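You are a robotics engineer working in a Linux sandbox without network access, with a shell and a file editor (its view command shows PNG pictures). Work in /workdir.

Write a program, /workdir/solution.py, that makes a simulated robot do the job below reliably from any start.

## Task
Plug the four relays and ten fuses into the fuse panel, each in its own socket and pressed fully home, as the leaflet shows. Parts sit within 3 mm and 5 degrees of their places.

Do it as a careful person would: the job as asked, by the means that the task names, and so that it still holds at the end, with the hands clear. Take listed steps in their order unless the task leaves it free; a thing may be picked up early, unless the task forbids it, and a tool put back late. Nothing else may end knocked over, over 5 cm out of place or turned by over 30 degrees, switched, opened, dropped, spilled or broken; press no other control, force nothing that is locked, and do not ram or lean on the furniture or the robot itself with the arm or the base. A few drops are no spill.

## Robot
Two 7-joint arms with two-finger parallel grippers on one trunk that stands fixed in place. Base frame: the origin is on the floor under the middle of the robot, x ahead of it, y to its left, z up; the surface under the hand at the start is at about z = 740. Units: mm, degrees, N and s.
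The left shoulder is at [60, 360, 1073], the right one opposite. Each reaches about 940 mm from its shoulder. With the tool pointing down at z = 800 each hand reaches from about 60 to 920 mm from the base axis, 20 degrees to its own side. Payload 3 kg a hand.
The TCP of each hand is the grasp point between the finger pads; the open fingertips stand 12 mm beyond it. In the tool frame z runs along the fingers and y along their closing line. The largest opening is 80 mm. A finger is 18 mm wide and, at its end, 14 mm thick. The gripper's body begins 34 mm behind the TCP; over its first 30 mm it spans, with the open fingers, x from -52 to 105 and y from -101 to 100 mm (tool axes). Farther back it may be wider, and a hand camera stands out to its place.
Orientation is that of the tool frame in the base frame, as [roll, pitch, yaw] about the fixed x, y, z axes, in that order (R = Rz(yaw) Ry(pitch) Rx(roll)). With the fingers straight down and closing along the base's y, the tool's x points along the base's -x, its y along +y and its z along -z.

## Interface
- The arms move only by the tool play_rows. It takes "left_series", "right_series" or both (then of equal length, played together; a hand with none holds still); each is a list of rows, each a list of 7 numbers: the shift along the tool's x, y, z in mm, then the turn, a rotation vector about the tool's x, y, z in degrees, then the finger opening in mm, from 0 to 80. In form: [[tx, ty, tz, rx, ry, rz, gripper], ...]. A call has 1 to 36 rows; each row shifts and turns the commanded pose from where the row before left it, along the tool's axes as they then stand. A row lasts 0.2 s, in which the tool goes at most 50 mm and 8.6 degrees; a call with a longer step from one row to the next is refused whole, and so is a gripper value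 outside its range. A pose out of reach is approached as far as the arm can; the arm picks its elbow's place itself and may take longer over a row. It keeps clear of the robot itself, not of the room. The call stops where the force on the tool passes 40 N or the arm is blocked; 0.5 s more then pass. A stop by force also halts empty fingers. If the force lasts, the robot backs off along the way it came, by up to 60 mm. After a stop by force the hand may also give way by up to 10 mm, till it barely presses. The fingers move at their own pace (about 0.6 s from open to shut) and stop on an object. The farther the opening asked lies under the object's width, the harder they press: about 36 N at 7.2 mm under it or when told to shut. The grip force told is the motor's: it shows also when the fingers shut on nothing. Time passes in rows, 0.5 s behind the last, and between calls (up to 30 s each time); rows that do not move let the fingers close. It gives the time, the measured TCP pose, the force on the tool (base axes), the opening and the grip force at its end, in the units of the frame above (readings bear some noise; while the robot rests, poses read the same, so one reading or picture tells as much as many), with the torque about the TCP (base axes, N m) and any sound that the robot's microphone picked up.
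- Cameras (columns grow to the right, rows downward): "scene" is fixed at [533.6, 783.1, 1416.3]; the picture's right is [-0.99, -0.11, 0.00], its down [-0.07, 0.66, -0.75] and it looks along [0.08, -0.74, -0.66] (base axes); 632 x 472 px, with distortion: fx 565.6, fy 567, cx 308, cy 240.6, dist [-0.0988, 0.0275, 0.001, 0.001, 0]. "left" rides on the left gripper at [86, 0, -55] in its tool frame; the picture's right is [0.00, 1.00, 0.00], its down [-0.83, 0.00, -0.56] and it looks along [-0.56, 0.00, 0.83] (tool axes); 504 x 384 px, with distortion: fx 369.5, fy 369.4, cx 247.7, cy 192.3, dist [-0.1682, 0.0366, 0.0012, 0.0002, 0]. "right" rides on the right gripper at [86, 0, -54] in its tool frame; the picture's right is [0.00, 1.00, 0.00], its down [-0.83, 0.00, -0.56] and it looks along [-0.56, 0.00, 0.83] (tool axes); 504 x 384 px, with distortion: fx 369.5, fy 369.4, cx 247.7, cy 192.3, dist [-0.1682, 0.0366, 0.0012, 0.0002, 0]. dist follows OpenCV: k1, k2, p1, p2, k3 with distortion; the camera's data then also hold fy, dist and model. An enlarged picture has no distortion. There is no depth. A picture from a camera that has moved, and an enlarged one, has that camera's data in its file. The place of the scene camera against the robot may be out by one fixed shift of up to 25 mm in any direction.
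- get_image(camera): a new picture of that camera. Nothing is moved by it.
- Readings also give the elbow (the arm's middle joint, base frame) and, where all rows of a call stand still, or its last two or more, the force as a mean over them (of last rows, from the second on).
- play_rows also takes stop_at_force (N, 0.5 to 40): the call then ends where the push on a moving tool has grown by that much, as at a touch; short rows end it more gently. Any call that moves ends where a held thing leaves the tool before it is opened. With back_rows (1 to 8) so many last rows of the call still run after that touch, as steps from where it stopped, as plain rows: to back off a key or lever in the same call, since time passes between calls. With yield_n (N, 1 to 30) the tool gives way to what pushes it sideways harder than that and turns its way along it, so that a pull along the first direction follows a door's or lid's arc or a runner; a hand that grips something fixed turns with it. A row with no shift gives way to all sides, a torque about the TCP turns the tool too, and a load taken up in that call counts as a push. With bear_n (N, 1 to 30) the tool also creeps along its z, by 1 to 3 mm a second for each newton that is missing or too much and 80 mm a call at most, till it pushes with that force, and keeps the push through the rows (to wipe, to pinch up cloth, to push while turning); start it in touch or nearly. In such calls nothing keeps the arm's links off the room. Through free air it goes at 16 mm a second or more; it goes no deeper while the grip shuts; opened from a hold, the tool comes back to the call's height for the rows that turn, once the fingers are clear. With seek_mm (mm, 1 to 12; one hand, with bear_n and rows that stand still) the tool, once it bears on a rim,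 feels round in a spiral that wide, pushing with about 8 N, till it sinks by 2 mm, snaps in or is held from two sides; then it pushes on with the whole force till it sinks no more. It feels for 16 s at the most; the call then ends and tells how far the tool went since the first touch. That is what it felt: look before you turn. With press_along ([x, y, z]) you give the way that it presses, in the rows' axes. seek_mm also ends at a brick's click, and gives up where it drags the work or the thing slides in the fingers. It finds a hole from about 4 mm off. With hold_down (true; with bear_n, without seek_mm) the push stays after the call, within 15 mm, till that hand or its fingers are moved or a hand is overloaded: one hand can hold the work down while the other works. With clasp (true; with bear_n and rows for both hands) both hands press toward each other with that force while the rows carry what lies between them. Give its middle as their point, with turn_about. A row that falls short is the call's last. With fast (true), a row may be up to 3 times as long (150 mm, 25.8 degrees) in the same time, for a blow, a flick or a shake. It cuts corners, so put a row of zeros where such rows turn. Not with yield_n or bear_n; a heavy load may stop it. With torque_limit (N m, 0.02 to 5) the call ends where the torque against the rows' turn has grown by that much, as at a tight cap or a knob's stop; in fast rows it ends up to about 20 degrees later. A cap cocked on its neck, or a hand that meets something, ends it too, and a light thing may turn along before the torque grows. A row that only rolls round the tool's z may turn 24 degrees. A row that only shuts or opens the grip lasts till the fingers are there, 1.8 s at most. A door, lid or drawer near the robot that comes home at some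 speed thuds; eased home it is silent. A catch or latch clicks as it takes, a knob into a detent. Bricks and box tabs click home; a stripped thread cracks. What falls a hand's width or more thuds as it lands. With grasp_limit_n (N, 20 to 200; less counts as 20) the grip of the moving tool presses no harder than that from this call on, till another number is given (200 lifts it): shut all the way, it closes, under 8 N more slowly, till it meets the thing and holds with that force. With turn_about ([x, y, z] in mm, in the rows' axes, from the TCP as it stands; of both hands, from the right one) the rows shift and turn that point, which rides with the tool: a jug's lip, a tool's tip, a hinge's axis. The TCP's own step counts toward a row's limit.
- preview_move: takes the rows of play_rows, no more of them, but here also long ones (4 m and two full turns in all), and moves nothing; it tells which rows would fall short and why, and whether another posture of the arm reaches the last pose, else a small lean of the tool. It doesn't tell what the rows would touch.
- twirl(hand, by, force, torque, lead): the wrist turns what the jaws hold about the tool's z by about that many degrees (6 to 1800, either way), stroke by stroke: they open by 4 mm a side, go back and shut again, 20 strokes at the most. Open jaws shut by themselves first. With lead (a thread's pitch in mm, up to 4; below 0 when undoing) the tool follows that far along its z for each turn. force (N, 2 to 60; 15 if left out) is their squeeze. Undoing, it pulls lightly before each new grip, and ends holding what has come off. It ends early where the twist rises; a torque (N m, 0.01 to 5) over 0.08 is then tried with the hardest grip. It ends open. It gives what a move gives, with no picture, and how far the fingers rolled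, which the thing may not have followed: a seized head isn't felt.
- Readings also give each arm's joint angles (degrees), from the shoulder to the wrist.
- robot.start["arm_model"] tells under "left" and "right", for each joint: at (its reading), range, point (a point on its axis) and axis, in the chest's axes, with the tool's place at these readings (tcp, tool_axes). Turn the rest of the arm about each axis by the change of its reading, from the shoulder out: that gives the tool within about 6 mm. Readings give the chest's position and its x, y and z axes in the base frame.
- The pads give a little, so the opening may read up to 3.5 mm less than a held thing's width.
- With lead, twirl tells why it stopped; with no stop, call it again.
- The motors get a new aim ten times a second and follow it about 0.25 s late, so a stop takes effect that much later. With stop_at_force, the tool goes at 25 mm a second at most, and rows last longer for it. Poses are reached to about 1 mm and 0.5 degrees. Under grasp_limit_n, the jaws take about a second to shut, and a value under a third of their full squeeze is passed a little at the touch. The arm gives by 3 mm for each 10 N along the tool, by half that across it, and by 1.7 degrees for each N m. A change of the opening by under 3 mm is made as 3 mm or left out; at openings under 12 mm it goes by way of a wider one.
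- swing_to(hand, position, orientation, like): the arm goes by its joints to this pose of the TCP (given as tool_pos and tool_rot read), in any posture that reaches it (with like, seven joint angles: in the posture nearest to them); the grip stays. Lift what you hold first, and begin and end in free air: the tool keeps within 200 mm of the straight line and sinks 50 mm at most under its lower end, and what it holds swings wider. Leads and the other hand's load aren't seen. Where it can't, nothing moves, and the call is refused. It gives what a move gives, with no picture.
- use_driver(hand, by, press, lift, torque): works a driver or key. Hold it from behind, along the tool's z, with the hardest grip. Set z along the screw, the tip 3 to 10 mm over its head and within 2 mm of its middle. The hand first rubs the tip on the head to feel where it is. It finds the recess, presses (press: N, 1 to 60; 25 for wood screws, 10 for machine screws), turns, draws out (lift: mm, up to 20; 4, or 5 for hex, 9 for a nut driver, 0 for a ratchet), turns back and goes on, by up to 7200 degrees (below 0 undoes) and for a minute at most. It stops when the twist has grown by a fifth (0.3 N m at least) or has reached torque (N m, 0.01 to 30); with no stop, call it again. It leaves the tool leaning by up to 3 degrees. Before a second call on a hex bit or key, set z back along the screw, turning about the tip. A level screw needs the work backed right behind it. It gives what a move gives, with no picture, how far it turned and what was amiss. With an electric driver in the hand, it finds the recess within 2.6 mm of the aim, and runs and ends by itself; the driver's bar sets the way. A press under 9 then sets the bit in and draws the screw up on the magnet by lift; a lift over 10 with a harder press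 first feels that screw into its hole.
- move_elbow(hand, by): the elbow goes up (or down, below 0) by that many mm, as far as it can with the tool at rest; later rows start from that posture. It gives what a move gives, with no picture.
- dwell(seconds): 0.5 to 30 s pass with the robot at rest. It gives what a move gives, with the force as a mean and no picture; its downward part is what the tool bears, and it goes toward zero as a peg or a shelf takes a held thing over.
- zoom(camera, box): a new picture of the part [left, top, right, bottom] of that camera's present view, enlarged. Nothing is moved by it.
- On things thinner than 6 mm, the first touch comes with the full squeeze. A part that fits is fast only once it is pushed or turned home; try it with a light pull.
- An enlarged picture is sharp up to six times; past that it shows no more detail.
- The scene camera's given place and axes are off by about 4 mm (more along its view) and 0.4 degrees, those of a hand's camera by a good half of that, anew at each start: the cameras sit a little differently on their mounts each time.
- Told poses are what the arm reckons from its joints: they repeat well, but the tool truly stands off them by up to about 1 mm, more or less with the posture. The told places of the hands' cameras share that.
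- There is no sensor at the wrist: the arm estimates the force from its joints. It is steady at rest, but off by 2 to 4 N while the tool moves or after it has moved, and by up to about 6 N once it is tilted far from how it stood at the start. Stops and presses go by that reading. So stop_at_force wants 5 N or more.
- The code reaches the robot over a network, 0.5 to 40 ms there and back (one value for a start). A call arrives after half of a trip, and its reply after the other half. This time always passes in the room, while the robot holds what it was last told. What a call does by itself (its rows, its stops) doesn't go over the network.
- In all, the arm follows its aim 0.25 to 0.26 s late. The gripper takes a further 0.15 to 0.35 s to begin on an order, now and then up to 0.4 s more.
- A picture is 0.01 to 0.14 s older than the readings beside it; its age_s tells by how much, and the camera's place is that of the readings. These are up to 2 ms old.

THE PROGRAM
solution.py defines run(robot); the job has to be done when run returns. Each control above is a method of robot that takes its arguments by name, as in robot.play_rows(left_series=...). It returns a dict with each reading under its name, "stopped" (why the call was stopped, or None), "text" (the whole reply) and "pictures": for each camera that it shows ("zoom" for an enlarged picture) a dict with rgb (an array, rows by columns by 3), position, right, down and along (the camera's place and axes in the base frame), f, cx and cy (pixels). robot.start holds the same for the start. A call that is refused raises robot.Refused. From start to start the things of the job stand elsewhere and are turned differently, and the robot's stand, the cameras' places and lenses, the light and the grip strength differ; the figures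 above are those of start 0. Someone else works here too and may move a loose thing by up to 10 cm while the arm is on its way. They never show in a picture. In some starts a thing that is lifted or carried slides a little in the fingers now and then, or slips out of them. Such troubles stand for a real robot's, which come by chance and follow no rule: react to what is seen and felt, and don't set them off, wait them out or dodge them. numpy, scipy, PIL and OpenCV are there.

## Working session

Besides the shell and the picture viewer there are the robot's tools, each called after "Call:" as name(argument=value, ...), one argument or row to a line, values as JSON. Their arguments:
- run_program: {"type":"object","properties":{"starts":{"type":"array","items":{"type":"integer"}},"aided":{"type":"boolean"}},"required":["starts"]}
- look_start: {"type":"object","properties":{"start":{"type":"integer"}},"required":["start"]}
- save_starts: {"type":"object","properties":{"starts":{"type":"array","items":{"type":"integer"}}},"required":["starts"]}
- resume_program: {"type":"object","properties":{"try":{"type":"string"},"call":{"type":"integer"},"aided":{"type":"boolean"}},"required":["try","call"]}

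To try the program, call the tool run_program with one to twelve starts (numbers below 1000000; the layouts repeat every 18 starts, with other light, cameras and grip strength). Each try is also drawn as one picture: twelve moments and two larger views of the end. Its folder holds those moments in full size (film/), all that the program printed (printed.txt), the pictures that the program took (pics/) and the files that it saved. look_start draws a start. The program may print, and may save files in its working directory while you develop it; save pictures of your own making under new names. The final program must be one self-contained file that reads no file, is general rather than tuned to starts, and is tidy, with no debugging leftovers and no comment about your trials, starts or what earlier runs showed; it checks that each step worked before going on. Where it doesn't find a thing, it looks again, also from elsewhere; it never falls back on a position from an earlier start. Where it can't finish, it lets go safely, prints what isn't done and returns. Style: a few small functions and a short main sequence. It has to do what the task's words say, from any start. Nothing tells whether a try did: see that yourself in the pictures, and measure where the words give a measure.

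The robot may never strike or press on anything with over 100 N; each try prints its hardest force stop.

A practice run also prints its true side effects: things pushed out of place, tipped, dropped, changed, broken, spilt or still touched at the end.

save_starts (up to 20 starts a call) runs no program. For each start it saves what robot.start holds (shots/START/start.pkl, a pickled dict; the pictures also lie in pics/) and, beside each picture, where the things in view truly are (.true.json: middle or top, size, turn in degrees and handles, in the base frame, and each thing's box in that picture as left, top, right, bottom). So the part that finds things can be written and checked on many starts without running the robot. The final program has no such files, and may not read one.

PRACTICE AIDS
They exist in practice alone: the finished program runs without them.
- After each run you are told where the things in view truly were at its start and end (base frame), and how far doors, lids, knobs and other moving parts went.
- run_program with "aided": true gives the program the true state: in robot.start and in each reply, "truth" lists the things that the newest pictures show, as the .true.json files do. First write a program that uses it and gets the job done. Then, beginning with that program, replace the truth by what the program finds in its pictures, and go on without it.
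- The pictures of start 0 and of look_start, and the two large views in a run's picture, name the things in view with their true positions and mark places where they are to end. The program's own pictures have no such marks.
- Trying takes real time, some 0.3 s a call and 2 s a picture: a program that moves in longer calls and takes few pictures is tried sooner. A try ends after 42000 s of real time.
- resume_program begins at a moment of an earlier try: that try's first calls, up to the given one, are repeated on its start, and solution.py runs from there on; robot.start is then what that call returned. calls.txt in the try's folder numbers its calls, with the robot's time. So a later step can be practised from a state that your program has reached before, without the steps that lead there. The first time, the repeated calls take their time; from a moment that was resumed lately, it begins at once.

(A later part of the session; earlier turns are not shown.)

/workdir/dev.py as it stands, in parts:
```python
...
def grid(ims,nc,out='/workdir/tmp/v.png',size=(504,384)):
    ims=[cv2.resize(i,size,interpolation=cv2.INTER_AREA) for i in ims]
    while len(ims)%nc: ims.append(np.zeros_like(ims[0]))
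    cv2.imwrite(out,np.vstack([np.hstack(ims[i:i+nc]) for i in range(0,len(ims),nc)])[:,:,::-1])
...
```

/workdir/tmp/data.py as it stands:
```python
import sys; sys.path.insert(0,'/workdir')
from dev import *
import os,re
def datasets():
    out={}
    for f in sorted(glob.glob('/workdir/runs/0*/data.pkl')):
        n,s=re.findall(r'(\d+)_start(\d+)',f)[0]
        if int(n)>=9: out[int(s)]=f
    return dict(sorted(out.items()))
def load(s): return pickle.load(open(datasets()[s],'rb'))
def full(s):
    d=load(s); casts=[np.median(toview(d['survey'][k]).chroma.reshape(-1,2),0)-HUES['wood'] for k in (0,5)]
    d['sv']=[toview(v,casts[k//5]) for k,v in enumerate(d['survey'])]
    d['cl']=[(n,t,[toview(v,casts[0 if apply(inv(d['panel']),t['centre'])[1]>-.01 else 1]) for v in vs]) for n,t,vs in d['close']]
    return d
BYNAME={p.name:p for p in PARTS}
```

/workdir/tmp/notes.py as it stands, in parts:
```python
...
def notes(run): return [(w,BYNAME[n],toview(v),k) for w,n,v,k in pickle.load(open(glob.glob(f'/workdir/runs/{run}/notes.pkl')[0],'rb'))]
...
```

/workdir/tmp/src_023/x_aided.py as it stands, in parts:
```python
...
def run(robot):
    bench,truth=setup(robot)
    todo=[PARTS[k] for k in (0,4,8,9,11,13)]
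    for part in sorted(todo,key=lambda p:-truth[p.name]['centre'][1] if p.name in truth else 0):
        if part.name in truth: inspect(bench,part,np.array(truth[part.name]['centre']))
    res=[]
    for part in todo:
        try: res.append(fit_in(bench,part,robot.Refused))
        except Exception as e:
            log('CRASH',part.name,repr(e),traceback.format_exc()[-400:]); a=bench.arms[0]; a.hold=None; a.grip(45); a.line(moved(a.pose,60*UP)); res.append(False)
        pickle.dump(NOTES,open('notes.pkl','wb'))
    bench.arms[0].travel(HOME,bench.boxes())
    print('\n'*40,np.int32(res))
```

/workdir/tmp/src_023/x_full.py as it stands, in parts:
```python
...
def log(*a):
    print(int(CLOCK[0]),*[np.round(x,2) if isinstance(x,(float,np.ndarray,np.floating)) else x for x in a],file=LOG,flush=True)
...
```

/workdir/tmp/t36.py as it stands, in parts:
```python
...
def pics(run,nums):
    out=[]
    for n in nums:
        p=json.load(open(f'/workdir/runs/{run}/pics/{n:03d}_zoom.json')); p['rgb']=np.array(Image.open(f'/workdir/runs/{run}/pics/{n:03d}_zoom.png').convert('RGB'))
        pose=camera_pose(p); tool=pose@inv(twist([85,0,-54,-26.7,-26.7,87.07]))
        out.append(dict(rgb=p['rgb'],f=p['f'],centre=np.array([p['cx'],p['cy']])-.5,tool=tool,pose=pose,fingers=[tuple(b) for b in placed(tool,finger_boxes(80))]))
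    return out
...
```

View /workdir/tmp/v.png

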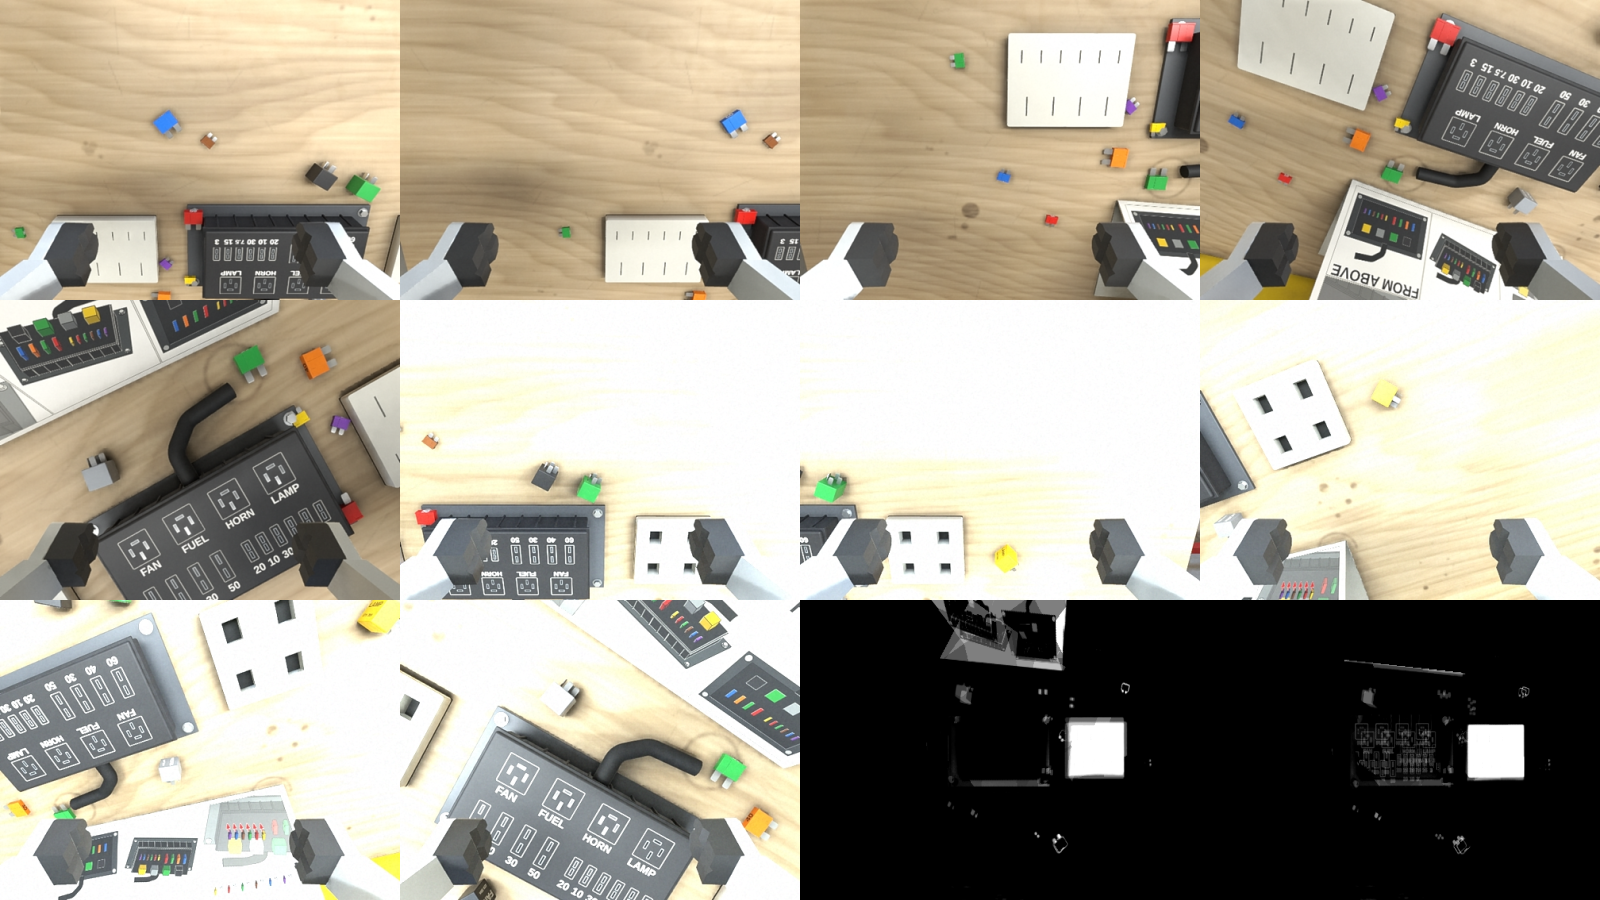

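Call:
save_starts(
  starts=[1000,1001,1002,1003,1004,1005,1006,1007,1008,1009,1010,1011,1012,1013,1014,1015,1016,1017,1018,1019],
)

```text
shots/1000: start.pkl, pics/000_scene.true.json, pics/000_right.true.json, pics/000_left.true.json
shots/1001: start.pkl, pics/000_scene.true.json, pics/000_right.true.json, pics/000_left.true.json
shots/1002: start.pkl, pics/000_scene.true.json, pics/000_right.true.json, pics/000_left.true.json
shots/1003: start.pkl, pics/000_scene.true.json, pics/000_right.true.json, pics/000_left.true.json
shots/1004: start.pkl, pics/000_scene.true.json, pics/000_right.true.json, pics/000_left.true.json
shots/1005: start.pkl, pics/000_scene.true.json, pics/000_right.true.json, pics/000_left.true.json
shots/1006: start.pkl, pics/000_scene.true.json, pics/000_right.true.json, pics/000_left.true.json
shots/1007: start.pkl, pics/000_scene.true.json, pics/000_right.true.json, pics/000_left.true.json
shots/1008: start.pkl, pics/000_scene.true.json, pics/000_right.true.json, pics/000_left.true.json
shots/1009: start.pkl, pics/000_scene.true.json, pics/000_right.true.json, pics/000_left.true.json
shots/1010: start.pkl, pics/000_scene.true.json, pics/000_right.true.json, pics/000_left.true.json
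shots/1011: start.pkl, pics/000_scene.true.json, pics/000_right.true.json, pics/000_left.true.json
shots/1012: start.pkl, pics/000_scene.true.json, pics/000_right.true.json, pics/000_left.true.json
shots/1013: start.pkl, pics/000_scene.true.json, pics/000_right.true.json, pics/000_left.true.json
shots/1014: start.pkl, pics/000_scene.true.json, pics/000_right.true.json, pics/000_left.true.json
shots/1015: start.pkl, pics/000_scene.true.json, pics/000_right.true.json, pics/000_left.true.json
shots/1016: start.pkl, pics/000_scene.true.json, pics/000_right.true.json, pics/000_left.true.json
shots/1017: start.pkl, pics/000_scene.true.json, pics/000_right.true.json, pics/000_left.true.json
shots/1018: start.pkl, pics/000_scene.true.json, pics/000_right.true.json, pics/000_left.true.json
shots/1019: start.pkl, pics/000_scene.true.json, pics/000_right.true.json, pics/000_left.true.json
```

```bash
cd /workdir; cat > tmp/t37.py <<'EOF'
import glob,numpy as np,re,sys
from PIL import Image
rows=[]
for d in sorted(glob.glob('runs/02[2-9]_*')+glob.glob('runs/03*')+glob.glob('shots/*')):
    r=[]
    for c in ('left','right','scene'):
        f=glob.glob(f'{d}/**/000_{c}.png',recursive=True)
        if not f: continue
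        a=np.array(Image.open(f[0]).convert('RGB'))[:200].reshape(-1,3)
        r.append((np.median(a,0).astype(int),(a.max(1)>=250).mean()))
    if r: rows.append((d,r))
for d,r in rows:
    if len(sys.argv)<2 or max(x[1] for x in r[:2])>.15 or min(x[0].mean() for x in r[:2])<95: print(d,*[f'{m} {s:.2f}' for m,s in r],sep=' | ')
print(len(rows), np.percentile([x[0].mean() for d,r in rows for x in r[:2]],[0,2,5,25,50,75,95,98,100]))
EOF
python tmp/t37.py
```

```text
runs/022_start108 | [166 146 115] 0.00 | [133 118  92] 0.00 | [134 131 119] 0.01
runs/022_start109 | [181 164 139] 0.01 | [131 118  97] 0.00 | [145 141 133] 0.00
runs/022_start110 | [150 130  97] 0.00 | [129 110  83] 0.00 | [134 124 111] 0.01
runs/022_start111 | [175 153 123] 0.00 | [129 111  88] 0.00 | [117 108  86] 0.00
runs/022_start112 | [204 172 129] 0.00 | [144 120  90] 0.00 | [149 140 124] 0.00
runs/022_start113 | [142 125  97] 0.00 | [124 109  88] 0.00 | [130 123 106] 0.00
runs/022_start114 | [156 139 114] 0.00 | [113 102  88] 0.00 | [145 135 116] 0.03
runs/022_start115 | [146 133 113] 0.00 | [129 112  94] 0.00 | [131 133 129] 0.00
runs/022_start116 | [141 130 113] 0.00 | [126 120 105] 0.00 | [131 107  93] 0.09
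runs/022_start117 | [153 136 107] 0.00 | [113 104  86] 0.00 | [132 122  97] 0.00
runs/022_start118 | [182 163 126] 0.00 | [147 125  91] 0.00 | [142 135 124] 0.04
runs/022_start119 | [137 118  92] 0.00 | [140 116  88] 0.00 | [141 133 119] 0.04
runs/023_start120 | [161 135  97] 0.00 | [121 101  75] 0.00 | [133 139 128] 0.03
runs/023_start121 | [153 136 111] 0.00 | [138 121  99] 0.00 | [162 157 151] 0.01
runs/023_start122 | [145 125 101] 0.00 | [112  97  78] 0.00 | [118 109  95] 0.00
runs/023_start123 | [162 142 115] 0.00 | [135 120  97] 0.00 | [151 141 129] 0.00
runs/023_start124 | [204 191 160] 0.32 | [135 119  94] 0.00 | [118 115 102] 0.03
runs/023_start125 | [140 126  99] 0.00 | [110  98  76] 0.00 | [145 140 122] 0.00
runs/023_start127 | [146 128 100] 0.00 | [141 125  99] 0.00 | [120 112  91] 0.00
runs/023_start130 | [164 142 117] 0.00 | [123 107  88] 0.00 | [144 144 135] 0.04
runs/023_start136 | [166 157 128] 0.00 | [149 124  96] 0.00 | [138 129 116] 0.01
runs/023_start137 | [142 136 116] 0.00 | [100  90  73] 0.00 | [119 122 115] 0.00
shots/0 | [170 148 117] 0.00 | [109  94  74] 0.00 | [140 127 111] 0.02
shots/1 | [136 118  92] 0.00 | [109  93  73] 0.00 | [119 113 105] 0.00
shots/10 | [163 158 140] 0.00 | [117 106  89] 0.00 | [128 130 131] 0.00
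shots/100 | [162 147 123] 0.00 | [130 115  96] 0.00 | [133 118 104] 0.00
shots/1000 | [135 120  95] 0.00 | [119 109  90] 0.00 | [128 115  90] 0.04
shots/1001 | [144 130 105] 0.00 | [132 113  89] 0.00 | [128 127 121] 0.00
shots/1002 | [184 160 127] 0.01 | [144 124  97] 0.00 | [115 104  89] 0.02
shots/1003 | [179 164 136] 0.00 | [139 119  92] 0.00 | [141 137 127] 0.00
shots/1004 | [171 155 127] 0.00 | [125 109  83] 0.00 | [144 142 136] 0.00
shots/1005 | [149 127  99] 0.00 | [119 101  76] 0.00 | [134 125 110] 0.01
shots/1006 | [182 151 115] 0.01 | [107  90  70] 0.00 | [142 130 117] 0.01
shots/1007 | [164 156 136] 0.00 | [139 121  99] 0.00 | [148 145 137] 0.04
shots/1008 | [161 146 120] 0.00 | [156 141 118] 0.00 | [132 116  95] 0.02
shots/1009 | [184 165 135] 0.00 | [160 141 113] 0.00 | [157 160 152] 0.06
shots/101 | [175 155 129] 0.00 | [125 108  85] 0.00 | [137 134 125] 0.01
shots/1010 | [146 130 109] 0.00 | [106 103  89] 0.00 | [149 142 129] 0.00
shots/1011 | [162 140 104] 0.00 | [116 102  75] 0.00 | [137 133 113] 0.00
shots/1012 | [126 116  96] 0.00 | [95 87 70] 0.00 | [124 120 107] 0.00
shots/1013 | [175 159 136] 0.00 | [181 158 130] 0.01 | [142 144 142] 0.01
shots/1014 | [140 127 107] 0.00 | [109  97  81] 0.00 | [123 123 122] 0.00
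shots/1015 | [152 130  98] 0.00 | [124 107  82] 0.00 | [151 141 127] 0.04
shots/1016 | [151 137 110] 0.00 | [136 119  95] 0.00 | [161 146 137] 0.04
shots/1017 | [131 118  97] 0.00 | [100  85  69] 0.00 | [167 165 158] 0.06
shots/1018 | [141 126 100] 0.00 | [105  91  73] 0.00 | [139 137 128] 0.00
shots/1019 | [149 138 110] 0.00 | [130 114  91] 0.00 | [121 111  91] 0.00
shots/11 | [168 154 138] 0.00 | [134 116  96] 0.00 | [114 106  95] 0.00
shots/12 | [148 133 110] 0.00 | [121 106  87] 0.00 | [142 129 105] 0.02
shots/13 | [142 120  93] 0.00 | [128 109  86] 0.00 | [151 142 131] 0.00
shots/14 | [182 159 120] 0.00 | [121 104  75] 0.00 | [149 144 130] 0.02
shots/15 | [170 145 112] 0.00 | [139 113  87] 0.00 | [118  99  77] 0.00
shots/16 | [178 157 123] 0.01 | [136 117  93] 0.00 | [143 137 125] 0.00
shots/17 | [151 132 104] 0.00 | [106  94  75] 0.00 | [123 118 112] 0.00
shots/18 | [126 110  83] 0.00 | [107  94  72] 0.00 | [127 126 116] 0.00
shots/19 | [157 147 117] 0.00 | [144 121  91] 0.00 | [141 141 127] 0.00
shots/2 | [159 142 109] 0.00 | [111 103  83] 0.00 | [108  99  82] 0.00
shots/25 | [149 130 105] 0.00 | [127 111  90] 0.00 | [131 130 124] 0.00
shots/28 | [157 137 105] 0.00 | [141 121  91] 0.00 | [137 134 123] 0.05
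shots/3 | [152 134 108] 0.00 | [125 112  91] 0.00 | [130 114  91] 0.01
shots/32 | [168 158 133] 0.00 | [160 146 119] 0.00 | [177 177 167] 0.06
shots/4 | [143 128 104] 0.00 | [117  94  72] 0.00 | [147 141 132] 0.01
shots/43 | [165 158 140] 0.00 | [140 125 104] 0.00 | [149 152 150] 0.00
shots/5 | [168 151 132] 0.00 | [141 125 107] 0.00 | [151 147 146] 0.03
shots/6 | [159 144 117] 0.00 | [136 123 100] 0.00 | [157 164 155] 0.01
shots/7 | [158 141 111] 0.00 | [140 117  89] 0.00 | [124 113  96] 0.00
shots/8 | [172 165 151] 0.00 | [156 137 114] 0.00 | [168 165 163] 0.07
shots/9 | [137 125 100] 0.00 | [148 127  99] 0.00 | [137 131 118] 0.00
68 [ 84.          88.6         91.66666667 109.33333333 121.66666667
 138.08333333 157.         161.73333333 185.        ]
```

```bash
cd /workdir; export OMP_NUM_THREADS=1 OPENBLAS_NUM_THREADS=1; cat > tmp/t38.py <<'EOF'
import sys; sys.path.insert(0,'/workdir/tmp')
from data import *
from PIL import Image
for f in sorted(glob.glob('/workdir/runs/02[2-9]*/notes.pkl')):
    N=[n for n in pickle.load(open(f,'rb')) if n[0]=='survey']
    if len(N)<10: continue
    st=[np.array(Image.open(f.replace('notes.pkl',f'pics/000_{c}.png')).convert('RGB')) for c in ('right','left')]
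    print(f[14:26],*[f"start {s.mean():.0f} {np.median(s):.0f} {np.percentile(s,95):.0f} wide {np.median(N[k][2]['rgb'][:250].reshape(-1,3),0)} sat {[int(100*(N[j][2]['rgb'].max(2)>=252).mean()) for j in range(k,k+5)]} cast {N[k][2]['cast']}" for s,k in zip(st,(0,5))],sep=' | ')
ims=[np.array(Image.open(f).convert('RGB')) for f in [f'/workdir/runs/023_start124/pics/000_{c}.png' for c in ('left','right','scene')]+[f'/workdir/shots/16/pics/000_{c}.png' for c in ('left','right','scene')]]
print([i.mean() for i in ims])
grid(ims,3,size=(400,300))
EOF
python tmp/t38.py; grep -E "^(left|right)_tool_pos" -r runs/023_start124/printed.txt; python - <<'EOF'
import pickle
for s in (16,1006,0):
    d=pickle.load(open(f'/workdir/shots/{s}/start.pkl','rb')); print(s,d['left_tool_pos'],d['right_tool_pos'],{k:v for k,v in d['pictures']['left'].items() if k!='rgb'})
EOF
```

```text
022_start108 | start 111 115 165 wide [171. 152. 122.] sat [0, 0, 0, 0, 0] cast [-0.02  0.01] | start 128 136 190 wide [212. 187. 153.] sat [0, 0, 0, 0, 0] cast [-0.01 -0.  ]
022_start109 | start 112 115 169 wide [175. 160. 135.] sat [0, 0, 0, 0, 0] cast [-0.05 -0.04] | start 143 155 221 wide [206. 188. 163.] sat [0, 0, 0, 0, 0] cast [-0.04 -0.06]
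022_start110 | start 96 101 147 wide [188. 163. 128.] sat [0, 0, 0, 0, 0] cast [0.01 0.03] | start 119 117 200 wide [199. 171. 133.] sat [0, 0, 0, 0, 0] cast [0.02 0.04]
022_start111 | start 106 108 172 wide [191. 166. 136.] sat [0, 0, 0, 0, 0] cast [-0. -0.] | start 133 138 210 wide [234. 207. 169.] sat [13, 0, 3, 2, 3] cast [-0.02 -0.01]
022_start112 | start 113 115 174 wide [187. 161. 125.] sat [0, 0, 0, 0, 2] cast [0.01 0.04] | start 149 158 223 wide [239. 203. 157.] sat [24, 7, 0, 9, 10] cast [0.01 0.05]
022_start113 | start 103 107 155 wide [177. 157. 129.] sat [0, 1, 0, 0, 0] cast [-0.01 -0.02] | start 113 119 175 wide [191. 169. 136.] sat [0, 0, 0, 1, 2] cast [-0.01  0.01]
022_start114 | start 102 105 155 wide [160. 147. 129.] sat [0, 0, 0, 0, 0] cast [-0.04 -0.09] | start 124 130 186 wide [203. 182. 154.] sat [1, 0, 0, 2, 6] cast [-0.02 -0.03]
022_start115 | start 117 114 205 wide [200. 179. 153.] sat [0, 1, 2, 2, 0] cast [-0.02 -0.05] | start 122 127 187 wide [194. 178. 156.] sat [0, 0, 0, 0, 0] cast [-0.04 -0.07]
022_start116 | start 109 115 163 wide [181. 176. 158.] sat [0, 0, 0, 0, 0] cast [-0.1 -0.1] | start 119 125 199 wide [170. 158. 139.] sat [0, 0, 0, 0, 0] cast [-0.05 -0.07]
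022_start117 | start 105 101 185 wide [212. 201. 171.] sat [1, 1, 7, 6, 0] cast [-0.07 -0.04] | start 118 125 179 wide [201. 181. 145.] sat [0, 0, 0, 0, 1] cast [-0.02  0.01]
022_start118 | start 111 117 170 wide [186. 162. 121.] sat [0, 0, 2, 0, 3] cast [0.01 0.07] | start 139 146 205 wide [216. 195. 155.] sat [1, 8, 6, 14, 6] cast [-0.02  0.02]
022_start119 | start 106 108 167 wide [167. 142. 110.] sat [0, 2, 0, 0, 1] cast [0.03 0.03] | start 103 106 167 wide [157. 135. 110.] sat [0, 0, 0, 0, 0] cast [ 0.01 -0.01]
023_start120 | start 98 96 170 wide [185. 159. 124.] sat [0, 0, 0, 0, 0] cast [0.01 0.04] | start 119 124 186 wide [227. 191. 145.] sat [1, 0, 2, 0, 2] cast [0.04 0.07]
023_start121 | start 117 119 179 wide [187. 169. 142.] sat [1, 2, 1, 3, 6] cast [-0.02 -0.03] | start 119 125 183 wide [216. 193. 162.] sat [2, 0, 0, 0, 0] cast [-0.02 -0.03]
023_start122 | start 92 88 157 wide [161. 143. 118.] sat [0, 0, 0, 0, 0] cast [-0.01 -0.03] | start 112 118 178 wide [175. 154. 127.] sat [0, 0, 0, 0, 0] cast [-0.   -0.02]
023_start123 | start 110 114 194 wide [174. 157. 130.] sat [0, 1, 0, 1, 5] cast [-0.03 -0.03] | start 127 132 188 wide [212. 186. 155.] sat [0, 12, 1, 0, 0] cast [-0.01 -0.02]
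023_start125 | start 94 95 144 wide [160. 145. 117.] sat [0, 0, 0, 0, 0] cast [-0.03 -0.  ] | start 109 113 170 wide [181. 165. 133.] sat [0, 0, 0, 0, 0] cast [-0.04  0.  ]
023_start127 | start 113 117 174 wide [200. 179. 144.] sat [2, 0, 5, 4, 5] cast [-0.02 -0.  ] | start 112 117 171 wide [200. 177. 144.] sat [0, 0, 0, 0, 2] cast [-0.01  0.  ]
023_start130 | start 105 106 166 wide [186. 167. 141.] sat [1, 0, 0, 0, 0] cast [-0.02 -0.04] | start 121 129 185 wide [197. 170. 142.] sat [0, 0, 0, 0, 0] cast [ 0.01 -0.03]
023_start136 | start 116 120 181 wide [207. 176. 139.] sat [4, 2, 5, 2, 5] cast [0.02 0.02] | start 134 144 206 wide [216. 206. 174.] sat [3, 0, 1, 10, 2] cast [-0.08 -0.03]
023_start137 | start 85 88 132 wide [160. 147. 122.] sat [0, 0, 0, 0, 0] cast [-0.04 -0.03] | start 117 125 187 wide [166. 159. 139.] sat [0, 0, 0, 0, 0] cast [-0.08 -0.07]
[np.float64(179.9605999228395), np.float64(106.16079351300705), np.float64(119.43881744797254), np.float64(143.90173232197972), np.float64(107.65770881558642), np.float64(129.1890766913395)]
16 [613.6, 256.3, 1043.7] [484.6, -284.1, 1064.4] {'position': array([ 527.2,  256. , 1098.4]), 'right': array([ 1.5e-03,  1.0e+00, -7.0e-04]), 'down': array([ 0.8266, -0.0009,  0.5628]), 'along': array([ 0.5628, -0.0014, -0.8266]), 'f': 369.5, 'cx': 247.7, 'cy': 192.3, 'fy': 369.4, 'dist': array([-0.1682,  0.0366,  0.0012,  0.0002,  0.    ]), 'model': 'radial', 'age_s': 0.049}
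1006 [516.1, 208.9, 1097.5] [575.6, -268.7, 1000.0] {'position': array([ 431.5,  210.2, 1151.8]), 'right': array([-1.e-03,  1.e+00, -9.e-04]), 'down': array([0.8261, 0.0013, 0.5635]), 'along': array([ 5.635e-01, -1.000e-04, -8.261e-01]), 'f': 369.5, 'cx': 247.7, 'cy': 192.3, 'fy': 369.4, 'dist': array([-0.1682,  0.0366,  0.0012,  0.0002,  0.    ]), 'model': 'radial', 'age_s': 0.022}
0 [622.4, 296.6, 1045.7] [633.3, -242.0, 998.1] {'position': array([ 537.9,  296.6, 1100.6]), 'right': array([-5.e-04,  1.e+00, -7.e-04]), 'down': array([0.8276, 0.0009, 0.5613]), 'along': array([ 5.613e-01, -3.000e-04, -8.276e-01]), 'f': 369.5, 'cx': 247.7, 'cy': 192.3, 'fy': 369.4, 'dist': array([-0.1682,  0.0366,  0.0012,  0.0002,  0.    ]), 'model': 'radial', 'age_s': 0.047}
```

View /workdir/tmp/v.png

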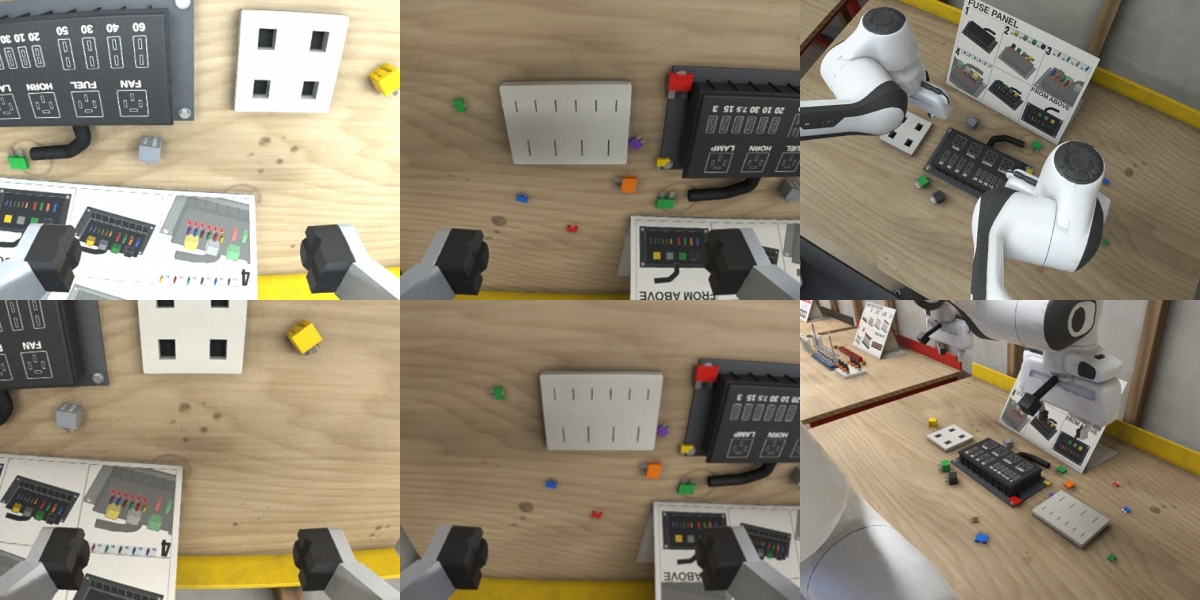

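Call:
save_starts(
  starts=[1020,1021,1022,1023,1024,1025,1026,1027,1028,1029,1030,1031,1032,1033,1034,1035,1036,1037,1038,1039],
)

```text
shots/1020: start.pkl, pics/000_scene.true.json, pics/000_right.true.json, pics/000_left.true.json
shots/1021: start.pkl, pics/000_scene.true.json, pics/000_right.true.json, pics/000_left.true.json
shots/1022: start.pkl, pics/000_scene.true.json, pics/000_right.true.json, pics/000_left.true.json
shots/1023: start.pkl, pics/000_scene.true.json, pics/000_right.true.json, pics/000_left.true.json
shots/1024: start.pkl, pics/000_scene.true.json, pics/000_right.true.json, pics/000_left.true.json
shots/1025: start.pkl, pics/000_scene.true.json, pics/000_right.true.json, pics/000_left.true.json
shots/1026: start.pkl, pics/000_scene.true.json, pics/000_right.true.json, pics/000_left.true.json
shots/1027: start.pkl, pics/000_scene.true.json, pics/000_right.true.json, pics/000_left.true.json
shots/1028: start.pkl, pics/000_scene.true.json, pics/000_right.true.json, pics/000_left.true.json
shots/1029: start.pkl, pics/000_scene.true.json, pics/000_right.true.json, pics/000_left.true.json
shots/1030: start.pkl, pics/000_scene.true.json, pics/000_right.true.json, pics/000_left.true.json
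shots/1031: start.pkl, pics/000_scene.true.json, pics/000_right.true.json, pics/000_left.true.json
shots/1032: start.pkl, pics/000_scene.true.json, pics/000_right.true.json, pics/000_left.true.json
shots/1033: start.pkl, pics/000_scene.true.json, pics/000_right.true.json, pics/000_left.true.json
shots/1034: start.pkl, pics/000_scene.true.json, pics/000_right.true.json, pics/000_left.true.json
shots/1035: start.pkl, pics/000_scene.true.json, pics/000_right.true.json, pics/000_left.true.json
shots/1036: start.pkl, pics/000_scene.true.json, pics/000_right.true.json, pics/000_left.true.json
shots/1037: start.pkl, pics/000_scene.true.json, pics/000_right.true.json, pics/000_left.true.json
shots/1038: start.pkl, pics/000_scene.true.json, pics/000_right.true.json, pics/000_left.true.json
shots/1039: start.pkl, pics/000_scene.true.json, pics/000_right.true.json, pics/000_left.true.json
```

Call:
save_starts(
  starts=[1040,1041,1042,1043,1044,1045,1046,1047,1048,1049,1050,1051,1052,1053,1054,1055,1056,1057,1058,1059],
)

```text
shots/1040: start.pkl, pics/000_scene.true.json, pics/000_right.true.json, pics/000_left.true.json
shots/1041: start.pkl, pics/000_scene.true.json, pics/000_right.true.json, pics/000_left.true.json
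shots/1042: start.pkl, pics/000_scene.true.json, pics/000_right.true.json, pics/000_left.true.json
shots/1043: start.pkl, pics/000_scene.true.json, pics/000_right.true.json, pics/000_left.true.json
shots/1044: start.pkl, pics/000_scene.true.json, pics/000_right.true.json, pics/000_left.true.json
shots/1045: start.pkl, pics/000_scene.true.json, pics/000_right.true.json, pics/000_left.true.json
shots/1046: start.pkl, pics/000_scene.true.json, pics/000_right.true.json, pics/000_left.true.json
shots/1047: start.pkl, pics/000_scene.true.json, pics/000_right.true.json, pics/000_left.true.json
shots/1048: start.pkl, pics/000_scene.true.json, pics/000_right.true.json, pics/000_left.true.json
shots/1049: start.pkl, pics/000_scene.true.json, pics/000_right.true.json, pics/000_left.true.json
shots/1050: start.pkl, pics/000_scene.true.json, pics/000_right.true.json, pics/000_left.true.json
shots/1051: start.pkl, pics/000_scene.true.json, pics/000_right.true.json, pics/000_left.true.json
shots/1052: start.pkl, pics/000_scene.true.json, pics/000_right.true.json, pics/000_left.true.json
shots/1053: start.pkl, pics/000_scene.true.json, pics/000_right.true.json, pics/000_left.true.json
shots/1054: start.pkl, pics/000_scene.true.json, pics/000_right.true.json, pics/000_left.true.json
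shots/1055: start.pkl, pics/000_scene.true.json, pics/000_right.true.json, pics/000_left.true.json
shots/1056: start.pkl, pics/000_scene.true.json, pics/000_right.true.json, pics/000_left.true.json
shots/1057: start.pkl, pics/000_scene.true.json, pics/000_right.true.json, pics/000_left.true.json
shots/1058: start.pkl, pics/000_scene.true.json, pics/000_right.true.json, pics/000_left.true.json
shots/1059: start.pkl, pics/000_scene.true.json, pics/000_right.true.json, pics/000_left.true.json
```

Call:
save_starts(
  starts=[1060,1061,1062,1063,1064,1065,1066,1067,1068,1069,1070,1071,1072,1073,1074,1075,1076,1077,1078,1079],
)

```text
shots/1060: start.pkl, pics/000_scene.true.json, pics/000_right.true.json, pics/000_left.true.json
shots/1061: start.pkl, pics/000_scene.true.json, pics/000_right.true.json, pics/000_left.true.json
shots/1062: start.pkl, pics/000_scene.true.json, pics/000_right.true.json, pics/000_left.true.json
shots/1063: start.pkl, pics/000_scene.true.json, pics/000_right.true.json, pics/000_left.true.json
shots/1064: start.pkl, pics/000_scene.true.json, pics/000_right.true.json, pics/000_left.true.json
shots/1065: start.pkl, pics/000_scene.true.json, pics/000_right.true.json, pics/000_left.true.json
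shots/1066: start.pkl, pics/000_scene.true.json, pics/000_right.true.json, pics/000_left.true.json
shots/1067: start.pkl, pics/000_scene.true.json, pics/000_right.true.json, pics/000_left.true.json
shots/1068: start.pkl, pics/000_scene.true.json, pics/000_right.true.json, pics/000_left.true.json
shots/1069: start.pkl, pics/000_scene.true.json, pics/000_right.true.json, pics/000_left.true.json
shots/1070: start.pkl, pics/000_scene.true.json, pics/000_right.true.json, pics/000_left.true.json
shots/1071: start.pkl, pics/000_scene.true.json, pics/000_right.true.json, pics/000_left.true.json
shots/1072: start.pkl, pics/000_scene.true.json, pics/000_right.true.json, pics/000_left.true.json
shots/1073: start.pkl, pics/000_scene.true.json, pics/000_right.true.json, pics/000_left.true.json
shots/1074: start.pkl, pics/000_scene.true.json, pics/000_right.true.json, pics/000_left.true.json
shots/1075: start.pkl, pics/000_scene.true.json, pics/000_right.true.json, pics/000_left.true.json
shots/1076: start.pkl, pics/000_scene.true.json, pics/000_right.true.json, pics/000_left.true.json
shots/1077: start.pkl, pics/000_scene.true.json, pics/000_right.true.json, pics/000_left.true.json
shots/1078: start.pkl, pics/000_scene.true.json, pics/000_right.true.json, pics/000_left.true.json
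shots/1079: start.pkl, pics/000_scene.true.json, pics/000_right.true.json, pics/000_left.true.json
```

Call:
save_starts(
  starts=[1080,1081,1082,1083,1084,1085,1086,1087,1088,1089,1090,1091,1092,1093,1094,1095,1096,1097,1098,1099],
)

```text
shots/1080: start.pkl, pics/000_scene.true.json, pics/000_right.true.json, pics/000_left.true.json
shots/1081: start.pkl, pics/000_scene.true.json, pics/000_right.true.json, pics/000_left.true.json
shots/1082: start.pkl, pics/000_scene.true.json, pics/000_right.true.json, pics/000_left.true.json
shots/1083: start.pkl, pics/000_scene.true.json, pics/000_right.true.json, pics/000_left.true.json
shots/1084: start.pkl, pics/000_scene.true.json, pics/000_right.true.json, pics/000_left.true.json
shots/1085: start.pkl, pics/000_scene.true.json, pics/000_right.true.json, pics/000_left.true.json
shots/1086: start.pkl, pics/000_scene.true.json, pics/000_right.true.json, pics/000_left.true.json
shots/1087: start.pkl, pics/000_scene.true.json, pics/000_right.true.json, pics/000_left.true.json
shots/1088: start.pkl, pics/000_scene.true.json, pics/000_right.true.json, pics/000_left.true.json
shots/1089: start.pkl, pics/000_scene.true.json, pics/000_right.true.json, pics/000_left.true.json
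shots/1090: start.pkl, pics/000_scene.true.json, pics/000_right.true.json, pics/000_left.true.json
shots/1091: start.pkl, pics/000_scene.true.json, pics/000_right.true.json, pics/000_left.true.json
shots/1092: start.pkl, pics/000_scene.true.json, pics/000_right.true.json, pics/000_left.true.json
shots/1093: start.pkl, pics/000_scene.true.json, pics/000_right.true.json, pics/000_left.true.json
shots/1094: start.pkl, pics/000_scene.true.json, pics/000_right.true.json, pics/000_left.true.json
shots/1095: start.pkl, pics/000_scene.true.json, pics/000_right.true.json, pics/000_left.true.json
shots/1096: start.pkl, pics/000_scene.true.json, pics/000_right.true.json, pics/000_left.true.json
shots/1097: start.pkl, pics/000_scene.true.json, pics/000_right.true.json, pics/000_left.true.json
shots/1098: start.pkl, pics/000_scene.true.json, pics/000_right.true.json, pics/000_left.true.json
shots/1099: start.pkl, pics/000_scene.true.json, pics/000_right.true.json, pics/000_left.true.json
```

```bash
cd /workdir; cat > tmp/t39.py <<'EOF'
import glob,numpy as np,pickle,cv2
rows=[]
for f in sorted(glob.glob('shots/*/start.pkl')):
    d=pickle.load(open(f,'rb'))
    for c in ('left','right'):
        a=d['pictures'][c]['rgb']; l=np.log(a.astype(float)+12); ch=-np.diff(l,axis=2)
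        w=(np.abs(ch[...,0]-.11)<.1)&(np.abs(ch[...,1]-.2)<.12)&(a[...,0]>70)
        g=cv2.cvtColor(a,cv2.COLOR_RGB2GRAY).astype(float); noise=np.median(np.abs(g-cv2.medianBlur(g.astype(np.float32),3))[w])
        rows.append((np.percentile(a[w][:,0],75),f.split('/')[1],c,round((a.max(2)>=251).mean(),2),np.median(ch[w],0).round(2),round(w.mean(),2)))
rows.sort(key=lambda r:r[0])
for r in rows[:4]+rows[-12:]: print(*r)
print(len(rows)); c=np.array([r[4] for r in rows]); print(np.percentile(c,[0,5,50,95,100],axis=0))
EOF
python tmp/t39.py
```

```text
106.0 1012 right 0.0 [0.09 0.2 ] 0.43
108.0 1017 right 0.0 [0.15 0.19] 0.36
117.0 1018 right 0.0 [0.14 0.21] 0.5
118.0 1030 right 0.0 [0.09 0.19] 0.6
197.0 14 left 0.0 [0.13 0.25] 0.77
198.0 1003 left 0.0 [0.08 0.18] 0.54
200.0 1009 left 0.0 [0.1  0.19] 0.54
200.0 1059 left 0.0 [0.16 0.22] 0.74
201.0 1002 left 0.0 [0.14 0.21] 0.55
206.0 1027 left 0.0 [0.15 0.23] 0.55
210.0 1006 left 0.0 [0.18 0.24] 0.56
210.0 1069 left 0.07 [0.08 0.18] 0.59
211.0 1013 right 0.03 [0.12 0.19] 0.72
212.0 1028 left 0.03 [0.12 0.19] 0.59
217.0 1031 left 0.03 [0.11 0.24] 0.71
234.0 1032 left 0.06 [0.13 0.26] 0.75
252
[[0.03   0.1   ]
 [0.07   0.1455]
 [0.12   0.21  ]
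 [0.17   0.26  ]
 [0.2    0.29  ]]
```

```bash
cd /workdir; export OMP_NUM_THREADS=1 OPENBLAS_NUM_THREADS=1; cat tmp/t24.py; cat > tmp/t40.py <<'EOF'
from t36 import *
d=pics('023_start124',[49,51,53,56,58,60])
ims=[]
for x in d:
    a=x['rgb']; ims.append(np.dstack([np.clip((a[...,2].astype(int)-180)*255//75,0,255).astype(np.uint8)]*3))
    print([(a[...,k]>=250).mean().round(2) for k in range(3)], np.percentile(a[:100,:,2],[5,50,95]),np.percentile(a[:100,:,0],[5,50,95]))
grid(ims[1:]+[d[4]['rgb']],3)
EOF
cd tmp; python t40.py
```

```text
import sys; sys.path.insert(0,'/workdir/tmp')
from data import *
from t11 import T,fixed
from multiprocessing import Pool
def job(s):
    d=full(s); panel=d['panel']; t0=time.time(); tr=T[s][1]
    f=furniture(d['sv'],panel); t1=time.time()
    out=f'{s} '+' '.join(str(untwist(inv(a.pose)@b.pose)[[0,1,5]].round().astype(int)) for a,b in zip(fixed(s)[-3:],f[1:]))
    b=Bench.__new__(Bench); b.poses={}; b.place(panel,f)
    sp=spots(b,d['sv']); out+=f' t {t1-t0:.0f} {time.time()-t1:.0f} '
    for p in PARTS:
        c=[(norm(x[:2]-tr[p.name]['centre'][:2]),i) for i,x in enumerate(sp[family(p)])]
        e=min(c) if c else (999,-1)
        out+=(f'{e[0]:.0f}'+(f'[{p.name} #{e[1]}]' if e[1]>=len(b.missing(family(p))) else '')+' ') if e[0]<30 else f'[MISS {p.name}] '
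    return out+str({c:len(v)-len(b.missing(c)) for c,v in sp.items() if len(v)!=len(b.missing(c))})
if __name__=='__main__':
    for o in Pool(2).imap(job,[int(a) for a in sys.argv[1:]] or range(18)): print(o,flush=True)
[np.float64(0.78), np.float64(0.76), np.float64(0.52)] [241. 254. 255.] [252. 255. 255.]
[np.float64(0.78), np.float64(0.76), np.float64(0.52)] [241. 254. 255.] [252. 255. 255.]
[np.float64(0.89), np.float64(0.88), np.float64(0.68)] [251. 255. 255.] [252. 255. 255.]
[np.float64(0.8), np.float64(0.73), np.float64(0.27)] [223. 251. 255.] [252. 255. 255.]
[np.float64(0.64), np.float64(0.62), np.float64(0.41)] [100. 249. 255.] [113. 254. 255.]
[np.float64(0.49), np.float64(0.44), np.float64(0.33)] [105. 254. 255.] [ 97. 254. 255.]
```

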